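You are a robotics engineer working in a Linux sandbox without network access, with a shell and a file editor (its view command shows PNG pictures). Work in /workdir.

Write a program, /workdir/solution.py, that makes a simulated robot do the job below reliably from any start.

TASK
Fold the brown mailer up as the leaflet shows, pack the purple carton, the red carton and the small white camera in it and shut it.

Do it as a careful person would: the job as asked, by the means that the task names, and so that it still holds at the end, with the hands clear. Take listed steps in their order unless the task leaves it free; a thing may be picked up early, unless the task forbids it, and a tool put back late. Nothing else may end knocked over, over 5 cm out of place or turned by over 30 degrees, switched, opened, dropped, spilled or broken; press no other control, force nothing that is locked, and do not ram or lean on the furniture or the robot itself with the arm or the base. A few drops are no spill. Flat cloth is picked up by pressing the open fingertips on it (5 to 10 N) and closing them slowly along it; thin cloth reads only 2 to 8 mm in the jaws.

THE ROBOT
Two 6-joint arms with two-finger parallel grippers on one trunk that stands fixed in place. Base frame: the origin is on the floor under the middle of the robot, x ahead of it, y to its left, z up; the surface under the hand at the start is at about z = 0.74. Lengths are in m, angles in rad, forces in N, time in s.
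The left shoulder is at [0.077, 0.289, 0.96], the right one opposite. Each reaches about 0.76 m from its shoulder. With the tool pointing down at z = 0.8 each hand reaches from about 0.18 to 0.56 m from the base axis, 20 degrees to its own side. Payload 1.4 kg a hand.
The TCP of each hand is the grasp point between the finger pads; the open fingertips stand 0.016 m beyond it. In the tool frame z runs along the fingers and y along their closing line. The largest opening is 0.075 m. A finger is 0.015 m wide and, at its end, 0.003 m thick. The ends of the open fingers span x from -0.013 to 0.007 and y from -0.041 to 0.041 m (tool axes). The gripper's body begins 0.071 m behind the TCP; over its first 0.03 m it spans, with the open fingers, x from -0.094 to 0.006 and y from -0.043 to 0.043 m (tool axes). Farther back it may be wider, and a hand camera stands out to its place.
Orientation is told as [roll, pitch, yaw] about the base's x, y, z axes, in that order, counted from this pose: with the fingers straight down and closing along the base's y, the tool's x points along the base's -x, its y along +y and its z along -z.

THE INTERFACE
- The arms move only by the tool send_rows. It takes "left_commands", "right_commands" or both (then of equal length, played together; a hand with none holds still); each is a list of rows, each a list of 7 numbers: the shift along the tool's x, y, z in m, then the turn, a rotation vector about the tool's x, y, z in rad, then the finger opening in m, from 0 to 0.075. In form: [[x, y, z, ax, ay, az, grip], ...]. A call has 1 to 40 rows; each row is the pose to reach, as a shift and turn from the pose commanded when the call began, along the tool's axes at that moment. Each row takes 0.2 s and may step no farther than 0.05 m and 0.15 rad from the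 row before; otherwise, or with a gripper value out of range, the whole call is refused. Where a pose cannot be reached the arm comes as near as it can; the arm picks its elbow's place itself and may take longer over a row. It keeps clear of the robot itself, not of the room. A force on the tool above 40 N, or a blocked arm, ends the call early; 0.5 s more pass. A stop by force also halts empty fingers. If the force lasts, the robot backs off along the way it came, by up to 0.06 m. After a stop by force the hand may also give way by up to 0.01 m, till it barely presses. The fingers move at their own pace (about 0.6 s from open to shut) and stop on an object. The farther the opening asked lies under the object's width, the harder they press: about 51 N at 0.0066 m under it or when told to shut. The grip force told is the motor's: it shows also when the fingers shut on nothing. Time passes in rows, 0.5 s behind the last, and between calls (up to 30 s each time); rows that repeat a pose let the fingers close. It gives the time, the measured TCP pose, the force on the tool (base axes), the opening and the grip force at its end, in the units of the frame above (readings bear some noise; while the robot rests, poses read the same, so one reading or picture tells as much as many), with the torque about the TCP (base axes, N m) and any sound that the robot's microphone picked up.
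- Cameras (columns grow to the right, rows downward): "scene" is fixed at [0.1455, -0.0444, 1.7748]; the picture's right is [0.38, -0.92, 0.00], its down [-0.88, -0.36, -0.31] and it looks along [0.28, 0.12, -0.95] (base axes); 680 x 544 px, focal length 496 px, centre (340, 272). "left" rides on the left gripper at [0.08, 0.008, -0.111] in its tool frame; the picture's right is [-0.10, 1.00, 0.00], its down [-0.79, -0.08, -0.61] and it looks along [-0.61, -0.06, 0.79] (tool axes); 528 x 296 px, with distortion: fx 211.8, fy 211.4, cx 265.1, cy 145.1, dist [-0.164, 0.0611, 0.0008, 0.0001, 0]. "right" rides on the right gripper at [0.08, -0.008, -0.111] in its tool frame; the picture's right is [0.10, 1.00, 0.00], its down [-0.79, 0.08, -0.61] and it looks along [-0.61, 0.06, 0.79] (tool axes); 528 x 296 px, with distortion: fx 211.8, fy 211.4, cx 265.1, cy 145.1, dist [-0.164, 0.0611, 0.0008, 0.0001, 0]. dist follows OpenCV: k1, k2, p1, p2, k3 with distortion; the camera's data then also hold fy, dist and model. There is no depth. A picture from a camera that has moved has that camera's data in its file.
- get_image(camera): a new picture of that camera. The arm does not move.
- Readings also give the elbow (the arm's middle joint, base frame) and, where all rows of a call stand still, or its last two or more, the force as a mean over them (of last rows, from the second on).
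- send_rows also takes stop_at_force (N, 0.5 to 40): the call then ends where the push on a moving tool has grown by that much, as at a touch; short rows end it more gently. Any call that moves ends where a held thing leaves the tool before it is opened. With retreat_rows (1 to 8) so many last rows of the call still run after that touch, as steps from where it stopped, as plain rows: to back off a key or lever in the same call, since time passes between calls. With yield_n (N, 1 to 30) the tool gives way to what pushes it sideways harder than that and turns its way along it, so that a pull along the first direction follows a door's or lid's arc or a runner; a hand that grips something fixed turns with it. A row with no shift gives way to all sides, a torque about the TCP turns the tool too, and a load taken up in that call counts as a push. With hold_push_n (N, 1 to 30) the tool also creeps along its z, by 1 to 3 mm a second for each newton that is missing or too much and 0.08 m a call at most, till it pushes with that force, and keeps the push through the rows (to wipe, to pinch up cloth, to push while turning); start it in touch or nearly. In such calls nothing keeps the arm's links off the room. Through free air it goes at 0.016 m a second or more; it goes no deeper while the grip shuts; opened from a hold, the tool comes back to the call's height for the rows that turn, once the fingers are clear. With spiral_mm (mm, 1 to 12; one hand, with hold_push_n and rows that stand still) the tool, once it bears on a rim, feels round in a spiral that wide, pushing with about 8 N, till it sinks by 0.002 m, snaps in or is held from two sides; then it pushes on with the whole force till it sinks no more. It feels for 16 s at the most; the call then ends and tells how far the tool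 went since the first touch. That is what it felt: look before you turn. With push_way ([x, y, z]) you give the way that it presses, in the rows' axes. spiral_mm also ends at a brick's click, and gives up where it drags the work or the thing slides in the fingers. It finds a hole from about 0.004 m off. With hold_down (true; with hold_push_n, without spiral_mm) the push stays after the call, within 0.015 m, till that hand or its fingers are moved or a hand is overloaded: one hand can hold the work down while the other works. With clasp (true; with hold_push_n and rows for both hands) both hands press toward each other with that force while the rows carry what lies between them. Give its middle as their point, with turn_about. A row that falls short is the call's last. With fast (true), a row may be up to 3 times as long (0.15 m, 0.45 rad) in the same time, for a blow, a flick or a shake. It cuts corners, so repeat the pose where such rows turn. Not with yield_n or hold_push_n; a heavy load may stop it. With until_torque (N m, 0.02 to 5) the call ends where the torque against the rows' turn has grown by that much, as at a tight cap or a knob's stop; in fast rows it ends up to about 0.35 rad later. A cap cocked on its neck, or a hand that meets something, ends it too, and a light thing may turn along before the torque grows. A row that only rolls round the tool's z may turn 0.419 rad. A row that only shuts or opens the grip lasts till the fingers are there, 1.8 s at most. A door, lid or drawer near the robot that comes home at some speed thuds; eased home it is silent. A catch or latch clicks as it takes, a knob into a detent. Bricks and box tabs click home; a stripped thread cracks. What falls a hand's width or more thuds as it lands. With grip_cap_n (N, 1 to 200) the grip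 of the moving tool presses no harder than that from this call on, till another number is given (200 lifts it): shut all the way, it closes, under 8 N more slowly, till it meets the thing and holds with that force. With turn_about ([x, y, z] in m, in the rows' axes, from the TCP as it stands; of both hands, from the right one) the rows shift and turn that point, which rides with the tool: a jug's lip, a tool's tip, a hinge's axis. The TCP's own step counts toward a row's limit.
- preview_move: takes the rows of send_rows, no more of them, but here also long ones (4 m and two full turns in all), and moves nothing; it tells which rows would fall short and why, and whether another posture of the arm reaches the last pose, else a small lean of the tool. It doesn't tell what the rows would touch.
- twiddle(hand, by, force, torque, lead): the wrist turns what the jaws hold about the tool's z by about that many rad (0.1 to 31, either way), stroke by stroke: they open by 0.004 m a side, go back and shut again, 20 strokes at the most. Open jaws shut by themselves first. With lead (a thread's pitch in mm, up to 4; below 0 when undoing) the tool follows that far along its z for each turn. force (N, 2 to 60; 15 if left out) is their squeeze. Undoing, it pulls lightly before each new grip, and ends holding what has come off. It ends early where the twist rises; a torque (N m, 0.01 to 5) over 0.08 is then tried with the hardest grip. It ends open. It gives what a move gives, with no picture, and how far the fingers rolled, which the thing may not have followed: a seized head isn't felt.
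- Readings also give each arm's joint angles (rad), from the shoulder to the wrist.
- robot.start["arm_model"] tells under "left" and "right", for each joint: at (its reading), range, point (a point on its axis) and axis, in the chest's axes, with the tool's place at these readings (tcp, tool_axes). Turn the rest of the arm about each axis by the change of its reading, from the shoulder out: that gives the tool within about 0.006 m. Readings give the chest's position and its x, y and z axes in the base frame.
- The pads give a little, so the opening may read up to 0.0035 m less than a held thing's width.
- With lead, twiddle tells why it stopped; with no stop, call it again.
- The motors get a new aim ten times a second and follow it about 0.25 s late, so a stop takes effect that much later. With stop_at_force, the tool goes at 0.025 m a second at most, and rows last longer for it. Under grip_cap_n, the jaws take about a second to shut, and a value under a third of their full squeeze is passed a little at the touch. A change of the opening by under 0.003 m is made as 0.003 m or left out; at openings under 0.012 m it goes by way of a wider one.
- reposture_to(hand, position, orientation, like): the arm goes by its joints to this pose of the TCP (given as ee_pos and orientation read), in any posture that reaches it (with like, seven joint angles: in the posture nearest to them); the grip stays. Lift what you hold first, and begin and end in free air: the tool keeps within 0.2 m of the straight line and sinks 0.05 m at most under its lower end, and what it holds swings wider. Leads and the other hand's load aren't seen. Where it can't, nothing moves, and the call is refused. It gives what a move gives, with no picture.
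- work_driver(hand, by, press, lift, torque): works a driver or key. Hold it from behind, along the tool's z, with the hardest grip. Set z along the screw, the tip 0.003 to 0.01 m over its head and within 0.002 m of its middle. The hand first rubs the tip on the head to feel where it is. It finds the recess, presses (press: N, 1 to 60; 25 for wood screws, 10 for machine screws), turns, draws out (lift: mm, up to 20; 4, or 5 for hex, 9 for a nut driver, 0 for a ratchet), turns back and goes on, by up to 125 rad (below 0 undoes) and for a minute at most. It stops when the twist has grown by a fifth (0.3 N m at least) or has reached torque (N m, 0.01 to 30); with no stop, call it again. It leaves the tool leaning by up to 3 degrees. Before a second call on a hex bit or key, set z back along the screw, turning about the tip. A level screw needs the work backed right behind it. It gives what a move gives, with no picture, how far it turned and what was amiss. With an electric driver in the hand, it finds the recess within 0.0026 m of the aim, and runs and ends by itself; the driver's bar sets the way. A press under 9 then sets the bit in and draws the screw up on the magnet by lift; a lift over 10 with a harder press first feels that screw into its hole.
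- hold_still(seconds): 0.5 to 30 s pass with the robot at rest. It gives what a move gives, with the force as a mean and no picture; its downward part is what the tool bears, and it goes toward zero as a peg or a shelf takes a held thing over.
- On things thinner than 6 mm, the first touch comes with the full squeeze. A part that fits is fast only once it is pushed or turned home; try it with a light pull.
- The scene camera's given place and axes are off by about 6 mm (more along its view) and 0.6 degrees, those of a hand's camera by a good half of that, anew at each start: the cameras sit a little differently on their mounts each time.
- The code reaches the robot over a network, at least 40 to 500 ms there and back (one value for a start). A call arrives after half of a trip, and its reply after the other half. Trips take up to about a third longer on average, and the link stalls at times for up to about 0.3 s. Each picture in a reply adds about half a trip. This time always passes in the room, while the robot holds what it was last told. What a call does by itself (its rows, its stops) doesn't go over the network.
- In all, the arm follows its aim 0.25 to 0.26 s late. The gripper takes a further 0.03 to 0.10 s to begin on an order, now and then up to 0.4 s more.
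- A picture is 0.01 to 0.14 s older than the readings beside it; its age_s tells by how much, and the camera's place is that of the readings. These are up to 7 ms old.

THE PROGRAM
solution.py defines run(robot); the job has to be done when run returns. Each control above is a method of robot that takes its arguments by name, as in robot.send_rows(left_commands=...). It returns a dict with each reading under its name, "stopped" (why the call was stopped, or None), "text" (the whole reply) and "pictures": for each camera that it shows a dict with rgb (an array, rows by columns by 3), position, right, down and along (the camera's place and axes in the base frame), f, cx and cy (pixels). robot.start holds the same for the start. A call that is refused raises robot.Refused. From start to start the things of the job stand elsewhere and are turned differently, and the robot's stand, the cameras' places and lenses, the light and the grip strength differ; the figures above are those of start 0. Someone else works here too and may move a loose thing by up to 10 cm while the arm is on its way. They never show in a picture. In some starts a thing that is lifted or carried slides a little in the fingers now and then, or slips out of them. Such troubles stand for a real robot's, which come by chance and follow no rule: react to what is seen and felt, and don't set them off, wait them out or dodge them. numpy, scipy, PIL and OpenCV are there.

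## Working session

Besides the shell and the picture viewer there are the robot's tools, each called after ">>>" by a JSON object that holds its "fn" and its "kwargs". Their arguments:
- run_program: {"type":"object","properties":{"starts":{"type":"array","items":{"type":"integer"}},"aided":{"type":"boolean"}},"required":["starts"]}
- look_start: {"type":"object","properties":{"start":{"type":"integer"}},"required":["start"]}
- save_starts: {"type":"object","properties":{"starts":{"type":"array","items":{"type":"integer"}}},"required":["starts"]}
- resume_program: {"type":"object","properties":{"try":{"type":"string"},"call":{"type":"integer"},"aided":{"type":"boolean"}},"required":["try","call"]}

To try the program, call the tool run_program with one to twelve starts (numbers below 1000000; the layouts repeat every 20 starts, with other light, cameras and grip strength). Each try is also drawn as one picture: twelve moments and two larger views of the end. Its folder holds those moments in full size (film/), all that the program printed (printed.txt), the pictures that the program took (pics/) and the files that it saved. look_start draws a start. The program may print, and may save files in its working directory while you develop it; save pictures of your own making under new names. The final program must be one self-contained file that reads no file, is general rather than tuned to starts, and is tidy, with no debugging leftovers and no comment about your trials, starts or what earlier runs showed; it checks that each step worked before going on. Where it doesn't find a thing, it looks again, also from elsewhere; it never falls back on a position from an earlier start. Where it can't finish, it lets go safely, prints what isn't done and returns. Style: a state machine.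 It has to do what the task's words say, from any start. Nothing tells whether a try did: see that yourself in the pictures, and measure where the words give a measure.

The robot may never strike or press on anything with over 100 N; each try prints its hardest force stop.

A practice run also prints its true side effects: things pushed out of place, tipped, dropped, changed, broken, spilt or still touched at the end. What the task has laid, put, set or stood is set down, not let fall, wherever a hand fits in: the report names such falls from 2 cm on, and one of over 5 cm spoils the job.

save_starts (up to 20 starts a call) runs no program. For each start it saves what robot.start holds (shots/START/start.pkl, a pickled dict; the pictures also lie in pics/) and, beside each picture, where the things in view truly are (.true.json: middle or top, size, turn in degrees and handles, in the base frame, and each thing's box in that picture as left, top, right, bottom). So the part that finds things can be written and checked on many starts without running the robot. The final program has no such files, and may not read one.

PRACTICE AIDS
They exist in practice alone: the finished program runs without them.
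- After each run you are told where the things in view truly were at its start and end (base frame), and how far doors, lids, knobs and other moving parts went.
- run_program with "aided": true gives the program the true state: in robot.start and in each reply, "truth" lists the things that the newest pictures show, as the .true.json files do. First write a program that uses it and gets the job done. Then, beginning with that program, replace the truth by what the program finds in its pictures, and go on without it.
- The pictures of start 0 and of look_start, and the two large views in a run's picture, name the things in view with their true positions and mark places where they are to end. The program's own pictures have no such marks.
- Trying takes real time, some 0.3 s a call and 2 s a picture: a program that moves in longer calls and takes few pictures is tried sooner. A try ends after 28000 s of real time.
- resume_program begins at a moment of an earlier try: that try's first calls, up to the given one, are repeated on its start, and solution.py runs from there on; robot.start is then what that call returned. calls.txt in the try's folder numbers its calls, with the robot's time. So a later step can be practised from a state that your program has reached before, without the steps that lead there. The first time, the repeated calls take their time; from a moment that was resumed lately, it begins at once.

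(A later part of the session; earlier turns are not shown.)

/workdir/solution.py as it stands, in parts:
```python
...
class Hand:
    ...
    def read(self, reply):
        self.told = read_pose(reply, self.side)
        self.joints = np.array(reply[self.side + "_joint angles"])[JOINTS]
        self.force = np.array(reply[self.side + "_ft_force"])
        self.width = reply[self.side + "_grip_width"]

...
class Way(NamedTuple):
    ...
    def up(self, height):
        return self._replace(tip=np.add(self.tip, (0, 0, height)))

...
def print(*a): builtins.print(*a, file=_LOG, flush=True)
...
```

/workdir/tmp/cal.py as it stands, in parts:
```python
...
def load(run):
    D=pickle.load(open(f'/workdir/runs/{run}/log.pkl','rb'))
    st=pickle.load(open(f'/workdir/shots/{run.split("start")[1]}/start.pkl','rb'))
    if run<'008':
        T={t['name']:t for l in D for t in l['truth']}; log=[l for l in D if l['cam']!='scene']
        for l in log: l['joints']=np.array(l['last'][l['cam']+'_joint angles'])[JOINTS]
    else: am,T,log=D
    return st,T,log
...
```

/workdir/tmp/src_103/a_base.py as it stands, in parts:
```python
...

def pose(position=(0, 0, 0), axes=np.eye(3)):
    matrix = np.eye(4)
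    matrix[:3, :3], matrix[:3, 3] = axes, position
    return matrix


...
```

```bash
cd /workdir && cat src/g_pack.py src/h_lid.py
```

```text
# ---------------------------------------------------------------- packing

SOFT = 9        # N of grip for the things
PITCH = 32      # the fingers' tilt while they hold a thing, which keeps the hand clear of the lid


BESIDE = Way((-30, 185, 118), (PITCH, 0, 0), 72)
SEEK = [Way((50, 185, 150), (25, 0, 0), 72), Way((20, 205, 150), (22, 0, -25), 72), BESIDE, Way((-50, 170, 150), (5, 10, 0), 72)]
ROUTE = [(-50, 175, 114), (-50, 14, 112), (2, 16, 102), (7, 20, 66), (7, 32, 52)]       # into the mailer, between its wings

# In mm: boxes round the open mailer's walls, wings and lid; how near the lane's middle other things stand, and how tall they are.
BULK = np.array([[(-64, -105, 0), (64, 105, 75)], [(-2, -100, 0), (66, 100, 188)], [(55, -92, 0), (95, 92, 260)]])
LANE_EDGE, CLUTTER = 265, 86
# Balls that fill out a finger and the rest of a hand: x, y, z in the tool's frame and radius.
FINGER = np.array([(0, 2, 10, 5), (0, 7, -25, 7), (-35, 7, -25, 7), (-4, 12, -58, 12), (-44, 12, -58, 12), (-84, 12, -62, 12)])
PALM = np.array([*product((-82, -44, -6), (-30, 30), [-85], [14]),
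                 (88, 0, -121, 24), (40, 0, -132, 14), (-44, 0, -120, 33), (-44, 0, -170, 40), (-44, 0, -240, 48)])


def slanted(pitch, yaw, inward=0):
    """The tool's angles with the jaws turned by yaw and the fingers pitched about their closing line."""
    return pitch * np.cos(yaw * DEG), inward - pitch * np.sin(yaw * DEG), yaw


class Packer(Folder):
    held = None         # the grasp in which the working hand carries a thing
    dragged = None      # where a thing lay before it was last dragged

    def glance(self, hand, thing, near=None):
        """Look for a thing from where the hand is, near a place or else anywhere outside the mailer. Returns its pose and match."""
        xs, ys = np.arange(0.2, 0.76, 0.004), self.box[1, 3] + hand.sign * np.arange(-0.04, 0.42, 0.004)
        points = grid(xs, ys)
        allowed = (np.abs(carry(inverse(self.box), points)[..., :2]) > (0.07, 0.11)).any(axis=-1)
        if near is not None:
            allowed &= np.linalg.norm(points - near[:3, 3], axis=-1) < 0.04
        return search_thing(self.arms.look(hand.side), thing, xs, ys, allowed)

    def find(self, hand, thing):
        """The pose of a thing, from one clear view of it or from two that agree; None if it is not to be seen."""
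        doubtful = []
        for way in SEEK:
            self.go({hand: [way]})
            place, match = self.glance(hand, thing)
            if match > 0.5:
                if match > 0.75 or any(apart(place, other) < 25 for other in doubtful):
                    return place
                doubtful.append(place)
        return None

    def still_there(self, hand, thing, place):
        """A closer look: the pose of a thing if it lies still near the given place, else None."""
        for _ in range(3):
            before, (place, match) = place, self.glance(hand, thing, place)
            if match < 0.5 or apart(before, place) > 40:
                return None
            if apart(before, place) < 8:
                return place
        return None

    def footprint(self, hand, thing, place):
        """Points round the foot of a thing, on the mailer and told for the left side, in mm."""
        square = [(a, b) for a, b in product(np.linspace(-0.5, 0.5, 9), repeat=2) if max(abs(a), abs(b)) == 0.5]
        return carry(inverse(self.box) @ place, np.pad(square, ((0, 0), (0, 1))) * thing.size * MM) / MM * (1, hand.sign, 1)

    def crowding(self, hand, ways, frame):
        """How much too near a hand comes to the mailer, to the shelf and to what may stand beside the lane that the blank took up."""
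        total = 0
        for way in ways:
            target, opening, _ = way.within(frame, hand.sign)
            finger = FINGER + (0, opening / MM / 2, 0, 0)
            balls = np.vstack([PALM, finger, finger * (1, -1, 1, 1)])
            centres = carry(target, balls[:, :3] * MM)
            local = carry(inverse(self.box), centres)[:, None] / MM
            to_mailer = np.linalg.norm(local - np.clip(local, BULK[:, 0], BULK[:, 1]), axis=-1).min(axis=1)
            to_clutter = np.maximum(LANE_EDGE - hand.sign * (centres[:, 1] - self.lane) / MM, (centres[:, 2] - TABLE) / MM - CLUTTER)
            total += (4, 1) @ np.maximum(balls[:, 3] + 3 - [to_mailer, to_clutter], 0).sum(axis=1) + 4 * max(10 - off_shelf(target) / MM, 0)
        return total

    def fits(self, hand, ways, frame):
        return not self.crowding(hand, ways, frame) and all(self.reaches(hand, way, frame) for way in ways)

    def choose_grasp(self, hand, thing, place, anyhow=False):
        """The best grasp for which there is room, if there is one, or anyhow the least crowded; and whether it suits packing."""
        suiting = list(product((0, 8, -8), (PITCH, PITCH + 6)))
        others = product((0, 8, -8, 16, -16), (PITCH, 38, 26, 20, 12, 4, 46))
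        options = []
        for skew, pitch in suiting + sorted(others, key=lambda o: abs(o[0]) + abs(o[1] - PITCH) / 2):
            grasp = Way((0, 0, 2 + thing.size[2] / 4), slanted(pitch, skew), thing.size[1] + 22)
            ways = (grasp, grasp.back(30), grasp.back(65), grasp.back(90).up(30))
            options.append((self.crowding(hand, ways, place), ways, (skew, pitch) in suiting))
        for crowding, ways, suits in sorted(options, key=lambda option: option[0]):
            if (anyhow or not crowding) and all(self.reaches(hand, way, place) for way in ways):
                return ways[0], suits
        return None, False

    def stage(self, hand, thing, now, ways=()):
        """The nearest place beside the mailer where a thing, turned as it is now, can be grasped well and the ways have room."""

        def drawbacks(place):
            choices = [self.choose_grasp(hand, thing, place @ pose(axes=rot_z(turn * DEG))) for turn in (-8, 8)]
            return not self.fits(hand, ways, place), [grasp for grasp, _ in choices].count(None), not all(suits for _, suits in choices), apart(now, place)

        v = (BULK[0, 1, 1] + LANE_EDGE + hand.sign * (self.lane - self.box[1, 3]) / MM) / 2
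        return min((pose(carry(self.box, (u * MM, hand.sign * v * MM, 0)), now[:3, :3]) for u in (60, 25, -10, -45)), key=drawbacks)

    def on_mailer(self, hand, place):
        return carry(inverse(self.box), place[:3, 3])[:2] / MM * (1, hand.sign)

    def fingertip(self, hand, *tips):
        """The closed fingers at the first of these points that is well within reach, turned so that they have room."""
        options = [(Way(tip, slanted(pitch, yaw, inward)), 3 * rank + abs(pitch - PITCH) / 8 + abs(yaw) / 20 + abs(inward) / 12)
                   for (rank, tip), pitch, yaw, inward in product(enumerate(tips), range(12, 53, 10), range(-54, 55, 18), range(-14, 29, 14))]
        for way, _ in sorted(options, key=lambda o: o[1] + self.crowding(hand, (o[0], o[0].back(40).up(60)), self.box)):
            if self.reaches(hand, way) and self.reaches(hand, way.back(40).up(60)):
                return way
        raise Trouble("a thing lies out of reach")

    def drag(self, hand, thing, place, goal):
        """Draw a thing sideways and then lengthways to a goal beside the mailer, with the closed fingers on its top."""
        (u, v), height = self.on_mailer(hand, place), thing.size[2] + 1
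        top = self.fingertip(hand, (u, v, height), (u - thing.size[0] / 4, v, height))
        self.go({hand: [top.back(40).up(60), top.back(40).up(10)]}, grip_cap_n=200)
        now = self.still_there(hand, thing, place)
        if now is not None and np.linalg.norm(gap(place, now)[:2]) < 0.012:
            route = [top] + [self.fingertip(hand, (along - u + top.tip[0], goal[1], height)) for along in (u, goal[0])]
            self.go({hand: [top.up(8), top, top._replace(push=-5 * UP)]}, 0.05)
            for start, end in zip(route, route[1:]):
                pull = np.subtract(end.tip, start.tip)
                push = 2.3 * pull / max(np.linalg.norm(pull), 10) - 5 * UP
                self.go({hand: [start._replace(push=push), end._replace(push=push)]}, 0.08)
            top = route[-1]
            self.go({hand: [top._replace(push=-5 * UP), top]}, 0.06)
        self.go({hand: [top.back(30).up(60)]})

    def take(self, hand, thing):
        """Pick a thing up, with a second look from just above it. Returns whether it is now held in a grasp that suits packing."""
        before = self.find(hand, thing)
        if before is None:
            raise Trouble(f"the {thing.name} is not to be seen")
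        stuck = self.dragged is not None and np.linalg.norm(gap(self.dragged, before)[:2]) < 0.015
        grasp, _ = self.choose_grasp(hand, thing, before, stuck)
        if not grasp:
            self.dragged = before
            self.drag(hand, thing, before, self.on_mailer(hand, self.stage(hand, thing, before)))
            return False
        above = grasp.back(90).up(30)
        self.go({hand: [above, grasp.back(65)]}, frame=before)
        place = self.still_there(hand, thing, before)
        grasp, suits = (None, False) if place is None or apart(before, place) > 40 else self.choose_grasp(hand, thing, place, stuck)
        if not grasp:
            self.go({hand: [above]}, frame=before)
            return False
        self.go({hand: [grasp.back(40), grasp]}, 0.07, place)
        held = grasp._replace(opening=30)
        self.go({hand: [held]}, 0.06, place, grip_cap_n=SOFT, rest=4)
        if not self.holds(hand, thing):
            self.go({hand: [grasp, grasp, grasp.back(90).up(30)]}, 0.12, place)
            return False
        self.held = held
        self.go({hand: [held.up(12), held.back(90).up(30) if suits else held.up(35)]}, 0.12, place, carrying=True)
        if not suits:
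            self.lay_beside(hand, thing)
        return suits

    @staticmethod
    def holds(hand, thing):
        return -5 < hand.width / MM - thing.size[1] < 14

    def set_down(self, hand, spot, free, frame):
        self.go({hand: [spot, spot._replace(push=-3 * UP)]}, 0.04, frame)
        self.held = None
        self.go({hand: [spot, free, free]}, 0.06, frame)

    def lay_beside(self, hand, thing):
        """Set the held thing down, square to the mailer, where it can be grasped well."""
        spot = self.held._replace(angles=(np.hypot(*self.held.angles[:2]), 0, 0))
        free = spot._replace(opening=thing.size[1] + 16)
        place = self.stage(hand, thing, pose(hand.pose[:3, 3], self.box[:3, :3]), (free, free.back(30).up(90)))
        self.go({hand: [spot.up(35), spot.up(10)]}, 0.12, place, carrying=True)
        self.set_down(hand, spot, free, place)
        self.go({hand: [free.back(30).up(90)]}, frame=place)

    def put_in(self, hand, thing):
        """Carry the held thing into the mailer and set it down."""
        spot = self.held._replace(tip=(*ROUTE[-1][:2], self.held.tip[2] + thing.floor), angles=(np.hypot(*self.held.angles[:2]), 0, 0))
        self.go({hand: [spot._replace(tip=tip) for tip in ROUTE]}, 0.15, carrying=True)
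        free = spot._replace(opening=thing.size[1] + 8)
        self.set_down(hand, spot, free, self.box)
        self.go({hand: [free._replace(tip=tip) for tip in ROUTE[::-1]]}, 0.15)

    def put_back(self, hand, thing):
        """Take a thing that is still in the fingers out of the mailer's way and lay it down."""
        if self.held and self.holds(hand, thing):
            self.back_off(hand, self.held.opening * MM)
            self.go({hand: [self.held._replace(tip=ROUTE[0])]}, 0.15, carrying=True)
            self.lay_beside(hand, thing)
        self.held = None

    def lies_inside(self, hand, thing):
        """Whether a thing's colour covers enough of the part of the mailer's inside that shows from the front."""
        self.go({hand: [FROM_FRONT]})
        view = self.arms.look(hand.side)
        self.go({hand: [LOOK]})
        ground = grid(np.arange(0.34, 0.6, 0.01), self.box[1, 3] + np.arange(-0.26, 0.26, 0.01))
        inside = carry(self.box, np.array(list(product(range(0, 52, 2), range(-80, 81, 2), [thing.floor + thing.size[2]]))) * MM)
        return sample(likeness(view, thing, ground), view.project(inside)).sum() > 300


# ---------------------------------------------------------------- the lid

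# The tuck flap's way into the mailer: the lid's angle and its own, the fingers' pitch and opening, and both torques in N mm.
TUCK = np.array([(2, 0, 2, 0, 60, 0), (4, 20, 24, 0, 100, 220), (4, 40, 44, 0, 100, 220), (3, 60, 63, 0, 90, 220), (2, 78, 80, 0, 80, 220),
                 (6, 88, 74, 28, 150, 200), (12, 98, 66, 38, 220, 200), (19, 106, 58, 38, 230, 200), (27, 113, 52, 38, 230, 200),
                 (35, 120, 48, 38, 230, 200), (43, 125, 48, 38, 230, 200), (50, 122, 50, 0, 230, 140), (57, 119, 53, 0, 230, 120),
                 (64, 116, 56, 0, 230, 110)])
PINCHED = 4     # up to this step the flap lies between the jaws


class Closer(Packer):
    def hold_wall(self, hand, force=200):
        """Pinch a side wall near the front and press the mailer to the table by it."""
        across = Way((-8, 100, 54), (52, 0, 0), 34)
        self.go({hand: [across._replace(tip=(-20, 110, 125), angles=(35, 0, 0)), across._replace(tip=(-12, 100, 86))]})
        self.go({hand: [across]}, 0.08)
        pinch = across._replace(opening=10, grip=0)
        self.pinch(hand, pinch, force)
        if not 4 < hand.width / MM < 16:
            raise Trouble(f"the {hand.side} wall is not between the fingers")
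        self.hold(hand, pinch._replace(push=-5 * UP))

    def bring(self, hand, place):
        """Slide the folded mailer to a place by one of its side walls."""
        self.hold_wall(hand, 20)
        eased = self.pinned.way._replace(push=-1 * UP)
        self.go({hand: [eased]}, 0.06)
        self.box = place
        self.go({hand: [eased]}, 0.06, rest=2)
        self.leave_wall(hand)

    def leave_wall(self, hand):
        self.pinned = None
        here = Way(self.where(hand), (52, 0, 0), 30)
        self.go({hand: [here._replace(opening=10, grip=0)]}, 0.1)
        self.go({hand: [here, here._replace(tip=(-14, 100, 90)), here._replace(tip=(-20, 150, 115), angles=(35, 10, 0))]}, 0.12)

    def fold_wing(self, hand, last=170):
        """Fold a wing flat against the lid with a fingertip, so that it springs back to about a right angle."""

        def way(angle, extra=0.0):
            lean = np.interp(angle, (0, 20, 90, 140), (0, 6, 0, -8))
            point, onward = face("left wing", (132.5 + 50, 92 + 43), lid=lean, left_wing=angle)
            tilt = [np.interp(angle, (0, 90, 130, 170), values) for values in ((15, 22, 45, 52), (45, 42, 25, 15))]
            force = resistance(max(angle, 0), 111) / 43 * (angle > 0) + extra
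            return Way(point - 5 * onward, (*tilt, 0), push=force * onward), onward

        behind = way(-15)[0]
        self.go({hand: [behind._replace(tip=(0, 200, 130), angles=(15, 30, 0)), behind._replace(tip=(80, 195, 140))]})
        self.settle(hand, behind)
        self.drive(hand, way, np.linspace(10, last, 12), rigid=True)
        self.work(hand, [way(last, -0.5)[0]], 0.08, rigid=True, rest=10)
        back = [way(angle)[0]._replace(push=(0, 0, 0)) for angle in (150, 125, 100, 75)]
        self.work(hand, back + [back[-1]._replace(tip=(-10, 170, 135), angles=(25, 20, 0))], 0.14)

    @staticmethod
    def on_lid(angle, force=0.0, clear=0.0):
        """A fingertip on the lid's outer face, and the direction that shuts the lid."""
        point, onward = face("lid", (132.5 + 62, 45), lid=angle)
        return Way(point + (3, 0, 2) - clear * onward, (3, 48, 0), push=force * onward), onward

    def tuck_in(self, hand, other):
        """Turn the tuck flap down between the jaws, then push it in with one fingertip while the other hand leans the lid."""
        v = -32     # in line with the other hand, or the two pushes would turn the mailer

        def ways(step, radius, extras=(0, 0)):
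            lid, tuck, pitch, opening, lid_torque, tuck_torque = (np.interp(step, range(len(TUCK)), column) for column in TUCK.T)
            angles = (0, 45, -90, pitch)
            point, onward = face("tuck", (252 + radius, v), lid=lid, tuck=tuck)
            if step > PINCHED:
                force = tuck_torque / radius + extras[0]
                rest = lid_torque - force * (radius + 119.5 * np.cos(tuck * DEG))
                point -= np.interp(lid + tuck - pitch, (0, 70), (0, 4.5)) * onward
                return (Way(point, angles, opening, 1, force * onward), onward), self.on_lid(lid, max(rest, 0) / 62 + extras[1])
            lever = np.cross(point - on_panel("lid", (252, v), back=90, lid=lid), OUT)
            push = (lid_torque - tuck_torque) / 120 * face("lid", (252, 0), lid=lid)[1] - 4 * UP
            pinch = Way(point + onward * CARD / 2, angles, push=push, twist=(push @ lever - tuck_torque) * OUT)
            return (pinch, 0 * UP), (self.on_lid(lid, 0, 4)[0], 0 * UP)

        pinch = ways(0, 44)[0][0]._replace(push=(0, 0, 0), twist=(0, 0, 0))
        astride = pinch._replace(opening=56)
        self.go({hand: [((-10, 170, 190), (15, 25, -45), 56), astride._replace(tip=(50, 150, 255)), astride._replace(tip=(55, v + 35, 270))],
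                 other: [((20, 190, 125), (20, 25, 0)), ((105, 170, 160), (8, 40, 0)), self.on_lid(-10, 0, 12)[0]]}, grip_cap_n=200)
        self.go({hand: [astride], other: [self.on_lid(-4, 0, 7)[0]]}, 0.08)
        self.go({hand: [pinch] * 4})
        radius, extras = self.where(hand)[2] - on_panel("lid", (252, 0), back=90)[2], np.zeros(2)
        for first in range(len(TUCK) - 1):
            halfway, (work, lean) = ways(first + 0.5, radius, extras), ways(first + 1, radius, extras)
            self.go({hand: [halfway[0][0], work[0]], other: [halfway[1][0], lean[0]]}, 0.06)
            lags = np.array([(work[0].tip - self.where(hand, 1)) @ work[1], (lean[0].tip - self.where(other)) @ lean[1]])
            extras = np.clip(extras + (0.08, 0.15) * np.clip(lags, -12, 15), -2, 4)
        last = work[0]._replace(push=(0, 0, 0))
        self.go({hand: [last, last._replace(tip=last.tip + (-25, 0, 18))], other: [self.on_lid(65, 4)[0]]}, 0.06)
        self.press_lid(other, 70)

    def press_lid(self, hand, first):
        """Press the lid home with a fingertip that is at it or just above it."""
        for angle in np.linspace(first, 92, 4):
            self.go({hand: [self.on_lid(angle, 6)[0]]}, 0.04)
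        self.go({hand: [self.on_lid(92, 9)[0]]}, 0.04, rest=5)
        self.go({hand: [self.on_lid(90)[0], self.on_lid(90)[0].up(70)]}, 0.06, rest=10)
```

```bash
cd /workdir && cat src/*.py > solution.py && python3 -m py_compile solution.py && (python3 -m pyflakes solution.py 2>&1 | head; true) && sed -n 1,22p solution.py && grep -n -i -E "truth|pickle|open\(|import os|debug|run [0-9]|start [0-9]|TODO" solution.py; awk 'length>160' solution.py | wc -l; python3 - <<'EOF'
import ast,re
s=open('/workdir/solution.py').read(); t=ast.parse(s)
names=[n.name for n in ast.walk(t) if isinstance(n,(ast.FunctionDef,ast.ClassDef))]+[x.id for n in t.body if isinstance(n,ast.Assign) for tt in n.targets for x in ast.walk(tt) if isinstance(x,ast.Name)]
print([n for n in set(names) if len(re.findall(r'\b'+n+r'\b',s))<2])
EOF
```

```text
python3.13: No module named pyflakes
import re
from collections import Counter
from itertools import product
from typing import NamedTuple, Sequence

import cv2
import numpy as np
from scipy.ndimage import map_coordinates
from scipy.optimize import least_squares
from scipy.spatial.transform import Rotation

DEG = np.pi / 180
MM = 0.001
TABLE = 0.74
SIDES = {"left": 1, "right": -1}
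AHEAD, OUT, UP = np.eye(3)
DOWN = np.diag([-1.0, 1.0, -1.0])       # tool axes with the fingers straight down
JOINTS = [0, 1, 3, 4, 5, 6]             # the readings list a dummy joint at index 2


class Trouble(Exception):
    """A step did not work out."""
0
[]
```

```bash
cd /workdir && python3 - <<'EOF'
p='src/a_base.py'; s=open(p).read()
if not s.startswith('"""'):
    open(p,'w').write('''"""Fold a mailer up from its flat blank, pack two cartons and a camera in it, and shut it.

The states of the job are the methods of Job, at the end. Points on the mailer are (u, v, z): from the middle of its bottom
towards the lid, to the left and up. Folded card springs back, so each flap is turned well past the angle at which it is to stay.
"""

'''+s)
EOF
cat src/*.py > solution.py && python3 -m py_compile solution.py
```

```text
(no output)
```

>>> {"fn": "run_program", "kwargs": {"starts": [42,43,44,45,46]}}

```text
start 42: the program ran to its end; ended at 840 s after 507 calls; force stops 0; side effects: none; picture: runs/104_start42/film.png
truly, at the start (base frame, m): brown mailer middle [0.278, 0.034, 0.741], turned -96.0 degrees; purple carton middle [0.461, -0.183, 0.748], turned -97.0 degrees; brown mailer inside top [0.281, 0.034, 0.743], turned -96.0 degrees; red carton middle [0.568, -0.168, 0.748], turned -104.0 degrees; small white camera middle [0.47, 0.239, 0.754], turned -75.0 degrees; brown mailer right back ear middle [0.358, -0.103, 0.741], turned to 0.0 degrees (shut 90.0, open 0.0); travel bottle middle [0.445, -0.27, 0.782], turned -115.0 degrees; brown mailer right wall top middle [0.258, -0.142, 0.741], turned to 0.0 degrees (shut 90.0, open 0.0); brown mailer right inner wall middle [0.253, -0.18, 0.741], turned to 0.0 degrees (shut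 90.0, open 0.0); brown mailer right lid wing middle [0.456, -0.105, 0.741], turned to 0.0 degrees (shut 90.0, open 0.0); brown mailer right outer wall middle [0.262, -0.104, 0.741], turned to 0.0 degrees (shut 90.0, open 0.0); travel bottle middle [0.503, -0.27, 0.782], turned -90.0 degrees; travel bottle middle [0.445, -0.328, 0.782], turned -65.0 degrees; brown mailer left outer wall middle [0.293, 0.173, 0.741], turned to 0.0 degrees (shut 90.0, open 0.0); folded red t-shirt middle [0.303, -0.358, 0.771], turned -89.0 degrees; brown mailer left wall top middle [0.297, 0.211, 0.741], turned to 0.0 degrees (shut 90.0, open 0.0)
truly, at the end (base frame, m): brown mailer right wall top middle [0.405, -0.099, 0.813], turned to 88.0 degrees (shut 90.0, open 0.0); brown mailer left wall top middle [0.414, 0.101, 0.813], turned to 89.1 degrees (shut 90.0, open 0.0); brown mailer right outer wall middle [0.404, -0.102, 0.777], turned to 89.6 degrees (shut 90.0, open 0.0); brown mailer right lid wing middle [0.406, -0.089, 0.784], turned to 93.0 degrees (shut 90.0, open 0.0); brown mailer right inner wall middle [0.405, -0.095, 0.778], turned to 91.5 degrees (shut 90.0, open 0.0); brown mailer left outer wall middle [0.414, 0.105, 0.777], turned to 89.6 degrees (shut 90.0, open 0.0); brown mailer left lid wing middle [0.415, 0.092, 0.784], turned to 93.4 degrees (shut 90.0, open 0.0); brown mailer left inner wall middle [0.414, 0.098, 0.778], turned to 90.3 degrees (shut 90.0, open 0.0); brown mailer lid middle [0.41, 0.001, 0.81], turned to 91.2 degrees (shut 90.0, open 0.0); travel bottle middle [0.445, -0.27, 0.782], turned -115.0 degrees; brown mailer front wall middle [0.348, 0.004, 0.777], turned to 89.4 degrees (shut 90.0, open 0.0); brown mailer tuck flap middle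 [0.351, 0.004, 0.776], turned to 88.4 degrees (shut 90.0, open 0.0); brown mailer back wall middle [0.47, -0.002, 0.777], turned to 91.0 degrees (shut 90.0, open 0.0); travel bottle middle [0.503, -0.27, 0.782], turned -90.0 degrees; travel bottle middle [0.445, -0.328, 0.782], turned -65.0 degrees; folded red t-shirt middle [0.303, -0.358, 0.771], turned -89.0 degrees
truly, parts that move: brown mailer right back ear turns from 90 (shut) to 0 (open) degrees: 0 at the start, 0 to 172 on the way, 89.6 at the end; brown mailer right wall top turns from 90 (shut) to 0 (open) degrees: 0 at the start, -0.6 to 91 on the way, 88 at the end; brown mailer right inner wall turns from 90 (shut) to 0 (open) degrees: 0 at the start, 0 to 124.7 on the way, 91.5 at the end; brown mailer right lid wing turns from 90 (shut) to 0 (open) degrees: 0 at the start, -4.8 to 172 on the way, 93 at the end; brown mailer right outer wall turns from 90 (shut) to 0 (open) degrees: 0 at the start, -0.2 to 90.5 on the way, 89.6 at the end; brown mailer left outer wall turns from 90 (shut) to 0 (open) degrees: 0 at the start, -2.4 to 90.4 on the way, 89.6 at the end; brown mailer left wall top turns from 90 (shut) to 0 (open) degrees: 0 at the start, -0.4 to 98.2 on the way, 89.1 at the end; brown mailer left back ear turns from 90 (shut) to 0 (open) degrees: 0 at the start, 0 to 172 on the way, 89.6 at the end
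The mailer is folded up, packed and shut.

start 43: the program ran to its end; ended at 921 s after 494 calls; force stops 0; side effects: none; picture: runs/104_start43/film.png
truly, at the start (base frame, m): brown mailer middle [0.386, 0.123, 0.741], turned -92.0 degrees; purple carton middle [0.508, -0.096, 0.748], turned -94.0 degrees; brown mailer inside top [0.39, 0.123, 0.743], turned -92.0 degrees; red carton middle [0.643, -0.093, 0.748], turned -97.0 degrees; small white camera middle [0.534, 0.343, 0.754], turned -89.0 degrees; folded red t-shirt middle [0.353, -0.258, 0.771], turned -89.0 degrees; travel bottle middle [0.495, -0.286, 0.782], turned -90.0 degrees; brown mailer front wall middle [0.289, 0.126, 0.741], turned to 0.0 degrees (shut 90.0, open 0.0); folded yellow t-shirt middle [0.351, -0.255, 0.75], turned -91.0 degrees; brown mailer left front ear middle [0.295, 0.254, 0.741], turned to -0.0 degrees (shut 90.0, open 0.0); brown mailer left outer wall middle [0.391, 0.262, 0.741], turned to 0.0 degrees (shut 90.0, open 0.0); travel bottle middle [0.553, -0.286, 0.782], turned -65.0 degrees; travel bottle middle [0.495, -0.228, 0.782], turned -65.0 degrees; brown mailer left wall top middle [0.392, 0.301, 0.741], turned to 0.0 degrees (shut 90.0, open 0.0); brown mailer right front ear middle [0.286, -0.001, 0.741], turned to -0.0 degrees (shut 90.0, open 0.0); brown mailer left inner wall middle [0.394, 0.339, 0.741], turned to 0.0 degrees (shut 90.0, open 0.0)
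truly, at the end (base frame, m): brown mailer right wall top middle [0.403, -0.098, 0.813], turned to 89.4 degrees (shut 90.0, open 0.0); brown mailer left wall top middle [0.408, 0.103, 0.813], turned to 86.0 degrees (shut 90.0, open 0.0); brown mailer right front ear middle [0.369, -0.097, 0.776], turned to 89.5 degrees (shut 90.0, open 0.0); brown mailer right outer wall middle [0.403, -0.101, 0.777], turned to 89.6 degrees (shut 90.0, open 0.0); brown mailer right lid wing middle [0.405, -0.089, 0.784], turned to 91.6 degrees (shut 90.0, open 0.0); brown mailer right inner wall middle [0.404, -0.094, 0.778], turned to 90.0 degrees (shut 90.0, open 0.0); brown mailer left outer wall middle [0.408, 0.106, 0.777], turned to 89.6 degrees (shut 90.0, open 0.0); brown mailer left lid wing middle [0.409, 0.093, 0.784], turned to 93.3 degrees (shut 90.0, open 0.0); brown mailer left inner wall middle [0.408, 0.099, 0.778], turned to 93.4 degrees (shut 90.0, open 0.0); folded red t-shirt middle [0.353, -0.258, 0.771], turned -89.0 degrees; folded yellow t-shirt middle [0.351, -0.255, 0.75], turned -91.0 degrees; brown mailer lid middle [0.406, 0.002, 0.81], turned to 91.2 degrees (shut 90.0, open 0.0); travel bottle middle [0.495, -0.17, 0.782], turned -115.0 degrees; brown mailer front wall middle [0.344, 0.004, 0.777], turned to 89.3 degrees (shut 90.0, open 0.0); brown mailer tuck flap middle [0.347, 0.004, 0.776], turned to 88.4 degrees (shut 90.0, open 0.0); travel bottle middle [0.495, -0.228, 0.782], turned -65.0 degrees
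truly, parts that move: brown mailer front wall turns from 90 (shut) to 0 (open) degrees: 0 at the start, 0 to 141.7 on the way, 89.3 at the end; brown mailer left front ear turns from 90 (shut) to 0 (open) degrees: -0 at the start, -13.9 to 164.1 on the way, 89.6 at the end; brown mailer left outer wall turns from 90 (shut) to 0 (open) degrees: 0 at the start, 0 to 90.5 on the way, 89.6 at the end; brown mailer left wall top turns from 90 (shut) to 0 (open) degrees: 0 at the start, -0.8 to 90.5 on the way, 86 at the end; brown mailer right front ear turns from 90 (shut) to 0 (open) degrees: -0 at the start, -13.9 to 164.4 on the way, 89.5 at the end; brown mailer left inner wall turns from 90 (shut) to 0 (open) degrees: 0 at the start, 0 to 123.5 on the way, 93.4 at the end; brown mailer right inner wall turns from 90 (shut) to 0 (open) degrees: 0 at the start, 0 to 106.3 on the way, 90 at the end; brown mailer right wall top turns from 90 (shut) to 0 (open) degrees: 0 at the start, -0.4 to 98.2 on the way, 89.4 at the end
The mailer is folded up, packed and shut.

start 44: the program ran to its end; ended at 939 s after 539 calls; force stops 0; side effects: none; picture: runs/104_start44/film.png
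truly, at the start (base frame, m): brown mailer middle [0.253, 0.078, 0.741], turned -94.0 degrees; purple carton middle [0.454, -0.128, 0.748], turned -73.0 degrees; brown mailer inside top [0.257, 0.078, 0.743], turned -94.0 degrees; red carton middle [0.616, -0.132, 0.748], turned -89.0 degrees; small white camera middle [0.466, 0.305, 0.754], turned -89.0 degrees; brown mailer left back ear middle [0.357, 0.199, 0.741], turned to 0.0 degrees (shut 90.0, open 0.0); brown mailer left wall top middle [0.265, 0.256, 0.741], turned to 0.0 degrees (shut 90.0, open 0.0); brown mailer left outer wall middle [0.262, 0.217, 0.741], turned to 0.0 degrees (shut 90.0, open 0.0); brown mailer right back ear middle [0.339, -0.056, 0.741], turned to 0.0 degrees (shut 90.0, open 0.0); brown mailer right wall top middle [0.24, -0.099, 0.741], turned to 0.0 degrees (shut 90.0, open 0.0); brown mailer right inner wall middle [0.238, -0.137, 0.741], turned to 0.0 degrees (shut 90.0, open 0.0); brown mailer left inner wall middle [0.268, 0.294, 0.741], turned to 0.0 degrees (shut 90.0, open 0.0); brown mailer right outer wall middle [0.243, -0.06, 0.741], turned to 0.0 degrees (shut 90.0, open 0.0); travel bottle middle [0.445, -0.22, 0.782], turned -115.0 degrees; brown mailer right lid wing middle [0.437, -0.053, 0.741], turned to 0.0 degrees (shut 90.0, open 0.0); brown mailer left lid wing middle [0.453, 0.183, 0.741], turned to 0.0 degrees (shut 90.0, open 0.0)
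truly, at the end (base frame, m): brown mailer right wall top middle [0.389, -0.106, 0.812], turned to 92.6 degrees (shut 90.0, open 0.0); brown mailer left wall top middle [0.398, 0.095, 0.813], turned to 86.5 degrees (shut 90.0, open 0.0); brown mailer right front ear middle [0.355, -0.104, 0.776], turned to 89.6 degrees (shut 90.0, open 0.0); brown mailer right outer wall middle [0.389, -0.109, 0.777], turned to 89.6 degrees (shut 90.0, open 0.0); brown mailer right lid wing middle [0.39, -0.096, 0.784], turned to 92.3 degrees (shut 90.0, open 0.0); brown mailer right inner wall middle [0.389, -0.102, 0.777], turned to 86.8 degrees (shut 90.0, open 0.0); brown mailer left outer wall middle [0.398, 0.098, 0.777], turned to 89.6 degrees (shut 90.0, open 0.0); brown mailer left lid wing middle [0.398, 0.086, 0.784], turned to 91.6 degrees (shut 90.0, open 0.0); brown mailer left inner wall middle [0.397, 0.091, 0.778], turned to 92.9 degrees (shut 90.0, open 0.0); travel bottle middle [0.445, -0.22, 0.782], turned -115.0 degrees; brown mailer lid middle [0.394, -0.005, 0.81], turned to 91.3 degrees (shut 90.0, open 0.0); brown mailer front wall middle [0.331, -0.003, 0.777], turned to 89.4 degrees (shut 90.0, open 0.0); brown mailer tuck flap middle [0.334, -0.003, 0.776], turned to 88.4 degrees (shut 90.0, open 0.0); travel bottle middle [0.445, -0.278, 0.782], turned -65.0 degrees; folded red t-shirt middle [0.303, -0.308, 0.771], turned -89.0 degrees; travel bottle middle [0.503, -0.22, 0.782], turned -90.0 degrees
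truly, parts that move: brown mailer left back ear turns from 90 (shut) to 0 (open) degrees: 0 at the start, 0 to 172 on the way, 89.6 at the end; brown mailer left wall top turns from 90 (shut) to 0 (open) degrees: 0 at the start, -0.9 to 93.3 on the way, 86.5 at the end; brown mailer left outer wall turns from 90 (shut) to 0 (open) degrees: 0 at the start, -1.2 to 90.6 on the way, 89.6 at the end; brown mailer right back ear turns from 90 (shut) to 0 (open) degrees: 0 at the start, 0 to 172 on the way, 89.6 at the end; brown mailer right wall top turns from 90 (shut) to 0 (open) degrees: 0 at the start, -3 to 97.9 on the way, 92.6 at the end; brown mailer right inner wall turns from 90 (shut) to 0 (open) degrees: 0 at the start, 0 to 100.9 on the way, 86.8 at the end; brown mailer left inner wall turns from 90 (shut) to 0 (open) degrees: 0 at the start, 0 to 120.1 on the way, 92.9 at the end; brown mailer right outer wall turns from 90 (shut) to 0 (open) degrees: 0 at the start, 0 to 90.4 on the way, 89.6 at the end
While trying to lay a thing in the mailer: the purple carton has slipped out of the fingers.
The mailer is folded up, packed and shut.

start 45: the program ran to its end; ended at 858 s after 498 calls; force stops 0; side effects: none; picture: runs/104_start45/film.png
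truly, at the start (base frame, m): brown mailer middle [0.325, -0.016, 0.741], turned -83.0 degrees; purple carton middle [0.483, -0.228, 0.748], turned -103.0 degrees; brown mailer inside top [0.329, -0.016, 0.743], turned -83.0 degrees; red carton middle [0.621, -0.241, 0.748], turned -83.0 degrees; small white camera middle [0.533, 0.232, 0.754], turned -87.0 degrees; brown mailer right outer wall middle [0.343, -0.154, 0.741], turned to 0.0 degrees (shut 90.0, open 0.0); brown mailer right wall top middle [0.348, -0.193, 0.741], turned to 0.0 degrees (shut 90.0, open 0.0); brown mailer right inner wall middle [0.353, -0.231, 0.741], turned to 0.0 degrees (shut 90.0, open 0.0); brown mailer right back ear middle [0.436, -0.131, 0.741], turned to 0.0 degrees (shut 90.0, open 0.0); brown mailer right front ear middle [0.247, -0.155, 0.741], turned to -0.0 degrees (shut 90.0, open 0.0); brown mailer left front ear middle [0.214, 0.098, 0.741], turned to -0.0 degrees (shut 90.0, open 0.0); brown mailer left outer wall middle [0.308, 0.121, 0.741], turned to 0.0 degrees (shut 90.0, open 0.0); brown mailer back wall middle [0.422, -0.004, 0.741], turned to -0.0 degrees (shut 90.0, open 0.0); travel bottle middle [0.495, -0.32, 0.782], turned -115.0 degrees; brown mailer right lid wing middle [0.532, -0.11, 0.741], turned to 0.0 degrees (shut 90.0, open 0.0); brown mailer left wall top middle [0.303, 0.16, 0.741], turned to 0.0 degrees (shut 90.0, open 0.0)
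truly, at the end (base frame, m): brown mailer right wall top middle [0.394, -0.106, 0.813], turned to 89.5 degrees (shut 90.0, open 0.0); brown mailer left wall top middle [0.408, 0.094, 0.813], turned to 89.1 degrees (shut 90.0, open 0.0); brown mailer right outer wall middle [0.393, -0.109, 0.777], turned to 89.6 degrees (shut 90.0, open 0.0); brown mailer right lid wing middle [0.395, -0.096, 0.784], turned to 92.8 degrees (shut 90.0, open 0.0); brown mailer right inner wall middle [0.394, -0.102, 0.778], turned to 89.9 degrees (shut 90.0, open 0.0); brown mailer left outer wall middle [0.408, 0.097, 0.777], turned to 89.6 degrees (shut 90.0, open 0.0); brown mailer left lid wing middle [0.409, 0.086, 0.784], turned to 90.0 degrees (shut 90.0, open 0.0); brown mailer left inner wall middle [0.408, 0.09, 0.778], turned to 90.3 degrees (shut 90.0, open 0.0); brown mailer lid middle [0.401, -0.006, 0.81], turned to 91.2 degrees (shut 90.0, open 0.0); brown mailer front wall middle [0.339, -0.001, 0.777], turned to 89.3 degrees (shut 90.0, open 0.0); brown mailer tuck flap middle [0.342, -0.002, 0.776], turned to 88.4 degrees (shut 90.0, open 0.0); brown mailer back wall middle [0.462, -0.01, 0.777], turned to 91.0 degrees (shut 90.0, open 0.0); travel bottle middle [0.495, -0.32, 0.782], turned -115.0 degrees; teal t-shirt middle [0.374, 0.393, 0.775], its own corners (two of the hem, then the upper outer ends) [[0.367, 0.466, 0.746], [0.351, 0.438, 0.745], [0.39, 0.334, 0.748], [0.334, 0.489, 0.745]], the middle of its top edge [0.39, 0.442, 0.788], 20% lying open; folded red t-shirt middle [0.353, -0.408, 0.771], turned -89.0 degrees; folded yellow t-shirt middle [0.351, -0.405, 0.75], turned -91.0 degrees
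truly, parts that move: brown mailer right outer wall turns from 90 (shut) to 0 (open) degrees: 0 at the start, -1.7 to 90.5 on the way, 89.6 at the end; brown mailer right wall top turns from 90 (shut) to 0 (open) degrees: 0 at the start, -1.7 to 92.4 on the way, 89.5 at the end; brown mailer right inner wall turns from 90 (shut) to 0 (open) degrees: 0 at the start, 0 to 111.8 on the way, 89.9 at the end; brown mailer right back ear turns from 90 (shut) to 0 (open) degrees: 0 at the start, 0 to 172 on the way, 89.6 at the end; brown mailer right front ear turns from 90 (shut) to 0 (open) degrees: -0 at the start, -11.5 to 164.5 on the way, 89.6 at the end; brown mailer left front ear turns from 90 (shut) to 0 (open) degrees: -0 at the start, -11.5 to 164.2 on the way, 89.6 at the end; brown mailer left outer wall turns from 90 (shut) to 0 (open) degrees: 0 at the start, 0 to 90.4 on the way, 89.6 at the end; brown mailer back wall turns from 90 (shut) to 0 (open) degrees: -0 at the start, -0 to 92.3 on the way, 91 at the end
The mailer is folded up, packed and shut.

start 46: the program ran to its end; ended at 936 s after 529 calls; force stops 0; side effects: none; picture: runs/104_start46/film.png
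truly, at the start (base frame, m): brown mailer middle [0.33, -0.051, 0.741], turned -88.0 degrees; purple carton middle [0.459, -0.269, 0.748], turned -81.0 degrees; brown mailer inside top [0.334, -0.051, 0.743], turned -88.0 degrees; red carton middle [0.619, -0.279, 0.748], turned -95.0 degrees; small white camera middle [0.496, 0.179, 0.754], turned -86.0 degrees; brown mailer left front ear middle [0.231, 0.073, 0.741], turned to -0.0 degrees (shut 90.0, open 0.0); brown mailer left outer wall middle [0.326, 0.087, 0.741], turned to 0.0 degrees (shut 90.0, open 0.0); brown mailer left wall top middle [0.325, 0.126, 0.741], turned to 0.0 degrees (shut 90.0, open 0.0); brown mailer front wall middle [0.234, -0.054, 0.741], turned to 0.0 degrees (shut 90.0, open 0.0); brown mailer left inner wall middle [0.324, 0.165, 0.741], turned to 0.0 degrees (shut 90.0, open 0.0); brown mailer left back ear middle [0.422, 0.079, 0.741], turned to 0.0 degrees (shut 90.0, open 0.0); brown mailer right front ear middle [0.238, -0.182, 0.741], turned to -0.0 degrees (shut 90.0, open 0.0); brown mailer right outer wall middle [0.334, -0.19, 0.741], turned to 0.0 degrees (shut 90.0, open 0.0); brown mailer right wall top middle [0.336, -0.229, 0.741], turned to 0.0 degrees (shut 90.0, open 0.0); brown mailer back wall middle [0.427, -0.049, 0.741], turned to -0.0 degrees (shut 90.0, open 0.0); brown mailer right inner wall middle [0.337, -0.267, 0.741], turned to 0.0 degrees (shut 90.0, open 0.0)
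truly, at the end (base frame, m): brown mailer right wall top middle [0.401, -0.106, 0.813], turned to 89.1 degrees (shut 90.0, open 0.0); brown mailer left wall top middle [0.411, 0.094, 0.813], turned to 89.7 degrees (shut 90.0, open 0.0); brown mailer right outer wall middle [0.401, -0.109, 0.777], turned to 89.6 degrees (shut 90.0, open 0.0); brown mailer right lid wing middle [0.403, -0.097, 0.784], turned to 92.3 degrees (shut 90.0, open 0.0); brown mailer right inner wall middle [0.401, -0.102, 0.778], turned to 90.4 degrees (shut 90.0, open 0.0); brown mailer left outer wall middle [0.412, 0.097, 0.777], turned to 89.6 degrees (shut 90.0, open 0.0); brown mailer left lid wing middle [0.412, 0.086, 0.784], turned to 89.2 degrees (shut 90.0, open 0.0); brown mailer left inner wall middle [0.411, 0.09, 0.778], turned to 89.7 degrees (shut 90.0, open 0.0); brown mailer lid middle [0.407, -0.006, 0.81], turned to 91.2 degrees (shut 90.0, open 0.0); brown mailer front wall middle [0.344, -0.003, 0.777], turned to 89.4 degrees (shut 90.0, open 0.0); brown mailer tuck flap middle [0.347, -0.003, 0.776], turned to 88.4 degrees (shut 90.0, open 0.0); brown mailer back wall middle [0.467, -0.009, 0.777], turned to 91.0 degrees (shut 90.0, open 0.0); teal t-shirt middle [0.324, 0.343, 0.775], its own corners (two of the hem, then the upper outer ends) [[0.317, 0.416, 0.746], [0.301, 0.388, 0.745], [0.34, 0.284, 0.748], [0.284, 0.439, 0.745]], the middle of its top edge [0.34, 0.392, 0.788], 20% lying open; laundry tray middle [0.305, 0.35, 0.751], turned -90.0 degrees; travel bottle middle [0.445, -0.37, 0.782], turned -115.0 degrees; travel bottle middle [0.503, -0.37, 0.782], turned -90.0 degrees
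truly, parts that move: brown mailer left front ear turns from 90 (shut) to 0 (open) degrees: -0 at the start, -6.9 to 165.4 on the way, 89.5 at the end; brown mailer left outer wall turns from 90 (shut) to 0 (open) degrees: 0 at the start, 0 to 90.4 on the way, 89.6 at the end; brown mailer left wall top turns from 90 (shut) to 0 (open) degrees: 0 at the start, -0.5 to 98 on the way, 89.7 at the end; brown mailer front wall turns from 90 (shut) to 0 (open) degrees: 0 at the start, 0 to 138.3 on the way, 89.4 at the end; brown mailer left inner wall turns from 90 (shut) to 0 (open) degrees: 0 at the start, 0 to 110.7 on the way, 89.7 at the end; brown mailer left back ear turns from 90 (shut) to 0 (open) degrees: 0 at the start, 0 to 172 on the way, 89.6 at the end; brown mailer right front ear turns from 90 (shut) to 0 (open) degrees: -0 at the start, -6.9 to 165.3 on the way, 89.6 at the end; brown mailer right outer wall turns from 90 (shut) to 0 (open) degrees: 0 at the start, -2.3 to 90.5 on the way, 89.6 at the end
The mailer is folded up, packed and shut.
```

```bash
cd /workdir && cp solution.py tmp/solution_104.py; grep -n -i -E "left the tool|thud" runs/104_start44/calls.txt | cut -c1-200 | tail; sed -n 380,384p runs/104_start44/calls.txt | cut -c1-200; ls runs/104_start44/pics | grep png | tail -32 | paste -sd' '; cat dev/lk.py
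```

```text
380 667.4 s get_image
381 671.9 s send_rows
382 674.2 s send_rows
383 675.5 s send_rows
384 675.8 s get_image
433_right.png 435_right.png 446_right.png 448_right.png 450_right.png 455_left.png 462_right.png 464_right.png 468_right.png 470_right.png 479_right.png 481_right.png 482_right.png 487_left.png 494_right.png 497_right.png 501_right.png 503_right.png 504_right.png 509_left.png 516_right.png 518_right.png 523_left.png 525_left.png 533_left.png 535_left.png 540_right.png 547_left.png 550_left.png 563_left.png 591_left.png 593_left.png
import sys,glob,pickle,cv2,numpy as np
# usage: lk.py scale cols RUN:i,j,k ...  (indices of looks)
sc,cols=float(sys.argv[1]),int(sys.argv[2]); out=[]
for a in sys.argv[3:]:
    r,ix=a.split(':'); d=glob.glob('/workdir/runs/%s*'%r)[0] if '_' not in r else '/workdir/runs/'+r
    P=[p for p in sorted(glob.glob(d+'/pics/*.png'),key=lambda p:int(p.split('/')[-1].split('_')[0])) if '/000_' not in p]
    for i in ix.split(','):
        im=cv2.imread(P[int(i)]) if i[0]!='f' else cv2.imread(sorted(glob.glob(d+'/film/*.png'))[int(i[1:])])
        im=(255*(im/255.)**.8).astype(np.uint8); im=cv2.resize(im,(int(528*sc),int(296*sc)),interpolation=cv2.INTER_AREA if sc<1 else cv2.INTER_CUBIC)
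        cv2.putText(im,r[-2:]+':'+i,(4,12),0,.4,(0,255,255),1); out.append(im)
out+=[out[0]*0]*(-len(out)%cols)
cv2.imwrite('/workdir/tmp/a.png',np.vstack([np.hstack(out[i:i+cols]) for i in range(0,len(out),cols)]))
```

```bash
cd /workdir && cat > dev/fin.py <<'EOF'
import sys,glob,cv2,numpy as np
# last view from the front into the open mailer of each try: fin.py RUN...
out=[]
for r in sys.argv[1:]:
  for d in sorted(glob.glob('/workdir/runs/%s*'%r)):
    P=sorted(glob.glob(d+'/pics/*.png'),key=lambda p:int(p.split('/')[-1].split('_')[0]))
    import json
    def front(p):
        j=json.load(open(p[:-3]+'json')); return j['position'][2]
    p=max(P[-9:],key=lambda p:round(front(p),1)*1e4+int(p.split('/')[-1].split('_')[0])*1e-3+ (front(p)>0)*0) if 0 else None
    Z=[(json.load(open(p[:-3]+'json')),p) for p in P[-10:]]
    xs=[j['position'][0] for j,_ in Z]
    p=[p for j,p in Z if j['position'][0]<min(xs)+.03][-1]
    im=cv2.imread(p); im=(255*(im/255.)**.7).astype(np.uint8)[0:200,140:400]
    cv2.putText(im,d.split('start')[1]+':'+p.split('/')[-1][:5],(4,12),0,.4,(0,255,255),1); out.append(im)
out+=[out[0]*0]*(-len(out)%5)
cv2.imwrite('/workdir/tmp/a.png',np.vstack([np.hstack(out[i:i+5]) for i in range(0,len(out),5)]))
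EOF
cat runs/104_start44/pics/547_left.json | head -c 400; echo; for p in 533 535 547 550 563 591; do python3 -c "
import json;j=json.load(open('runs/104_start44/pics/${p}_left.json'));print($p,j.get('position'))"; done
```

```text
{"position": [0.2643, 0.2275, 0.9912], "right": [0.0294, 0.9768, -0.2123], "down": [0.7552, 0.1174, 0.6448], "along": [0.6548, -0.1793, -0.7343], "f": 211.8, "cx": 265.1, "cy": 145.1, "fy": 211.4, "dist": [-0.164, 0.0611, 0.0008, 0.0001, 0], "model": "radial", "age_s": 0.056}
533 [0.3319, 0.2363, 0.9656]
535 [0.3044, 0.2476, 0.8655]
547 [0.2643, 0.2275, 0.9912]
550 [0.1965, 0.0577, 0.9805]
563 [0.2572, 0.1684, 0.9909]
591 [0.2547, 0.1713, 0.9914]
```

```bash
cd /workdir && cat > dev/fin.py <<'EOF'
import sys,glob,cv2,json,numpy as np
# last view from the front into the open mailer of each try: fin.py RUN...
out=[]
for r in sys.argv[1:]:
  for d in sorted(glob.glob('/workdir/runs/%s*'%r)):
    P=sorted(glob.glob(d+'/pics/*.png'),key=lambda p:int(p.split('/')[-1].split('_')[0]))
    p=[p for p in P if json.load(open(p[:-3]+'json'))['along'][2]>-.33 and json.load(open(p[:-3]+'json'))['position'][2]>.96][-1]
    im=cv2.imread(p); im=(255*(im/255.)**.7).astype(np.uint8)[116:296,140:390]
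    cv2.putText(im,d.split('start')[1]+':'+p.split('/')[-1][:5],(4,12),0,.4,(0,255,255),1); out.append(im)
out+=[out[0]*0]*(-len(out)%5)
cv2.imwrite('/workdir/tmp/a.png',np.vstack([np.hstack(out[i:i+5]) for i in range(0,len(out),5)]))
EOF
python3 dev/fin.py 104 && cp tmp/a.png tmp/b.png; python3 dev/lk.py 0.6 4 104_start44:-29,-28,-27,-26,-25,-24,-23,-22; sed -n 448,470p runs/104_start44/calls.txt | cut -c1-150 | paste -sd'|'
```

```text
448 773.5 s send_rows|449 773.7 s get_image|450 776.2 s send_rows|451 776.5 s get_image|452 777.0 s get_image|453 779.0 s send_rows|454 780.8 s send_rows|455 782.8 s send_rows|456 785.1 s send_rows|457 785.3 s get_image|458 789.0 s send_rows|459 793.8 s send_rows|460 795.5 s send_rows|461 797.1 s send_rows|462 800.2 s send_rows|463 802.0 s send_rows|464 802.3 s get_image|465 806.0 s send_rows|466 806.3 s get_image|467 808.4 s send_rows|468 810.1 s send_rows|469 811.7 s send_rows|470 811.9 s get_image
```

View /workdir/tmp/b.png

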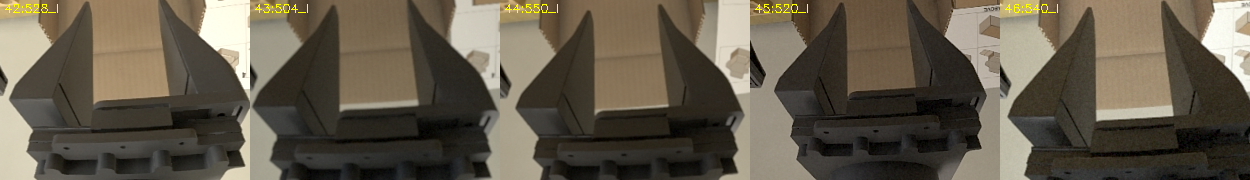

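View /workdir/tmp/a.png

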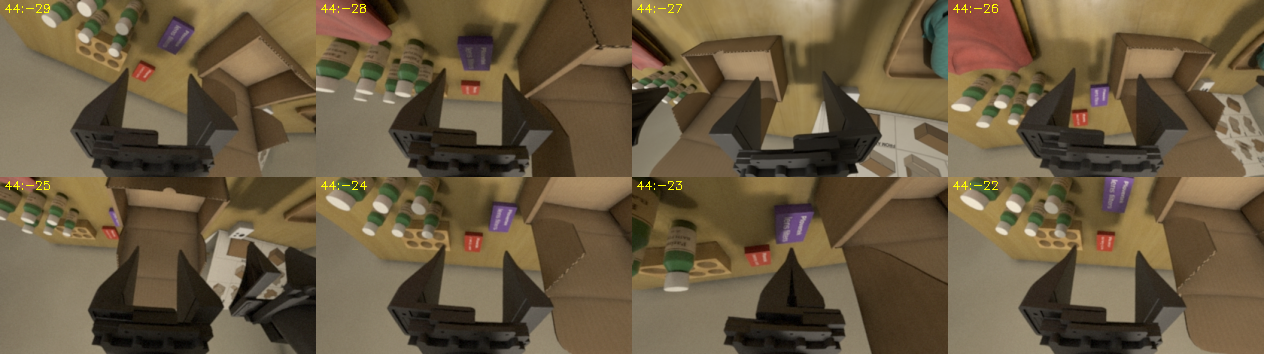

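```bash
cd /workdir && sed -i 's/\[116:296,140:390\]/[0:90,180:380]; im=cv2.resize(im,None,fx=1.3,fy=1.3)/' dev/fin.py && python3 dev/fin.py 104; grep -n -B12 -A3 "^39[0-9] " runs/104_start44/calls.txt | sed -n 1,1p >/dev/null; python3 - <<'EOF'
import glob,json
d='/workdir/runs/104_start44'
P=[p for p in sorted(glob.glob(d+'/pics/*.png'),key=lambda p:int(p.split('/')[-1].split('_')[0])) if '/000_' not in p]
C=[l.split() for l in open(d+'/calls.txt') if l[0].isdigit()]
G=[i for i,c in enumerate(C) if c[3]=='get_image']
print(len(P),len(G)); print(' | '.join(' '.join(c) for c in C[G[-28]:G[-26]+1]))
EOF
```

```text
90 90
400 696.9 s get_image | 401 698.8 s send_rows | 402 700.6 s send_rows | 403 702.5 s send_rows | 404 704.3 s send_rows | 405 704.5 s get_image | 406 708.0 s send_rows | 407 709.0 s reposture_to | 408 710.5 s send_rows | 409 711.5 s reposture_to | 410 713.0 s send_rows | 411 714.8 s send_rows | 412 715.0 s get_image
```

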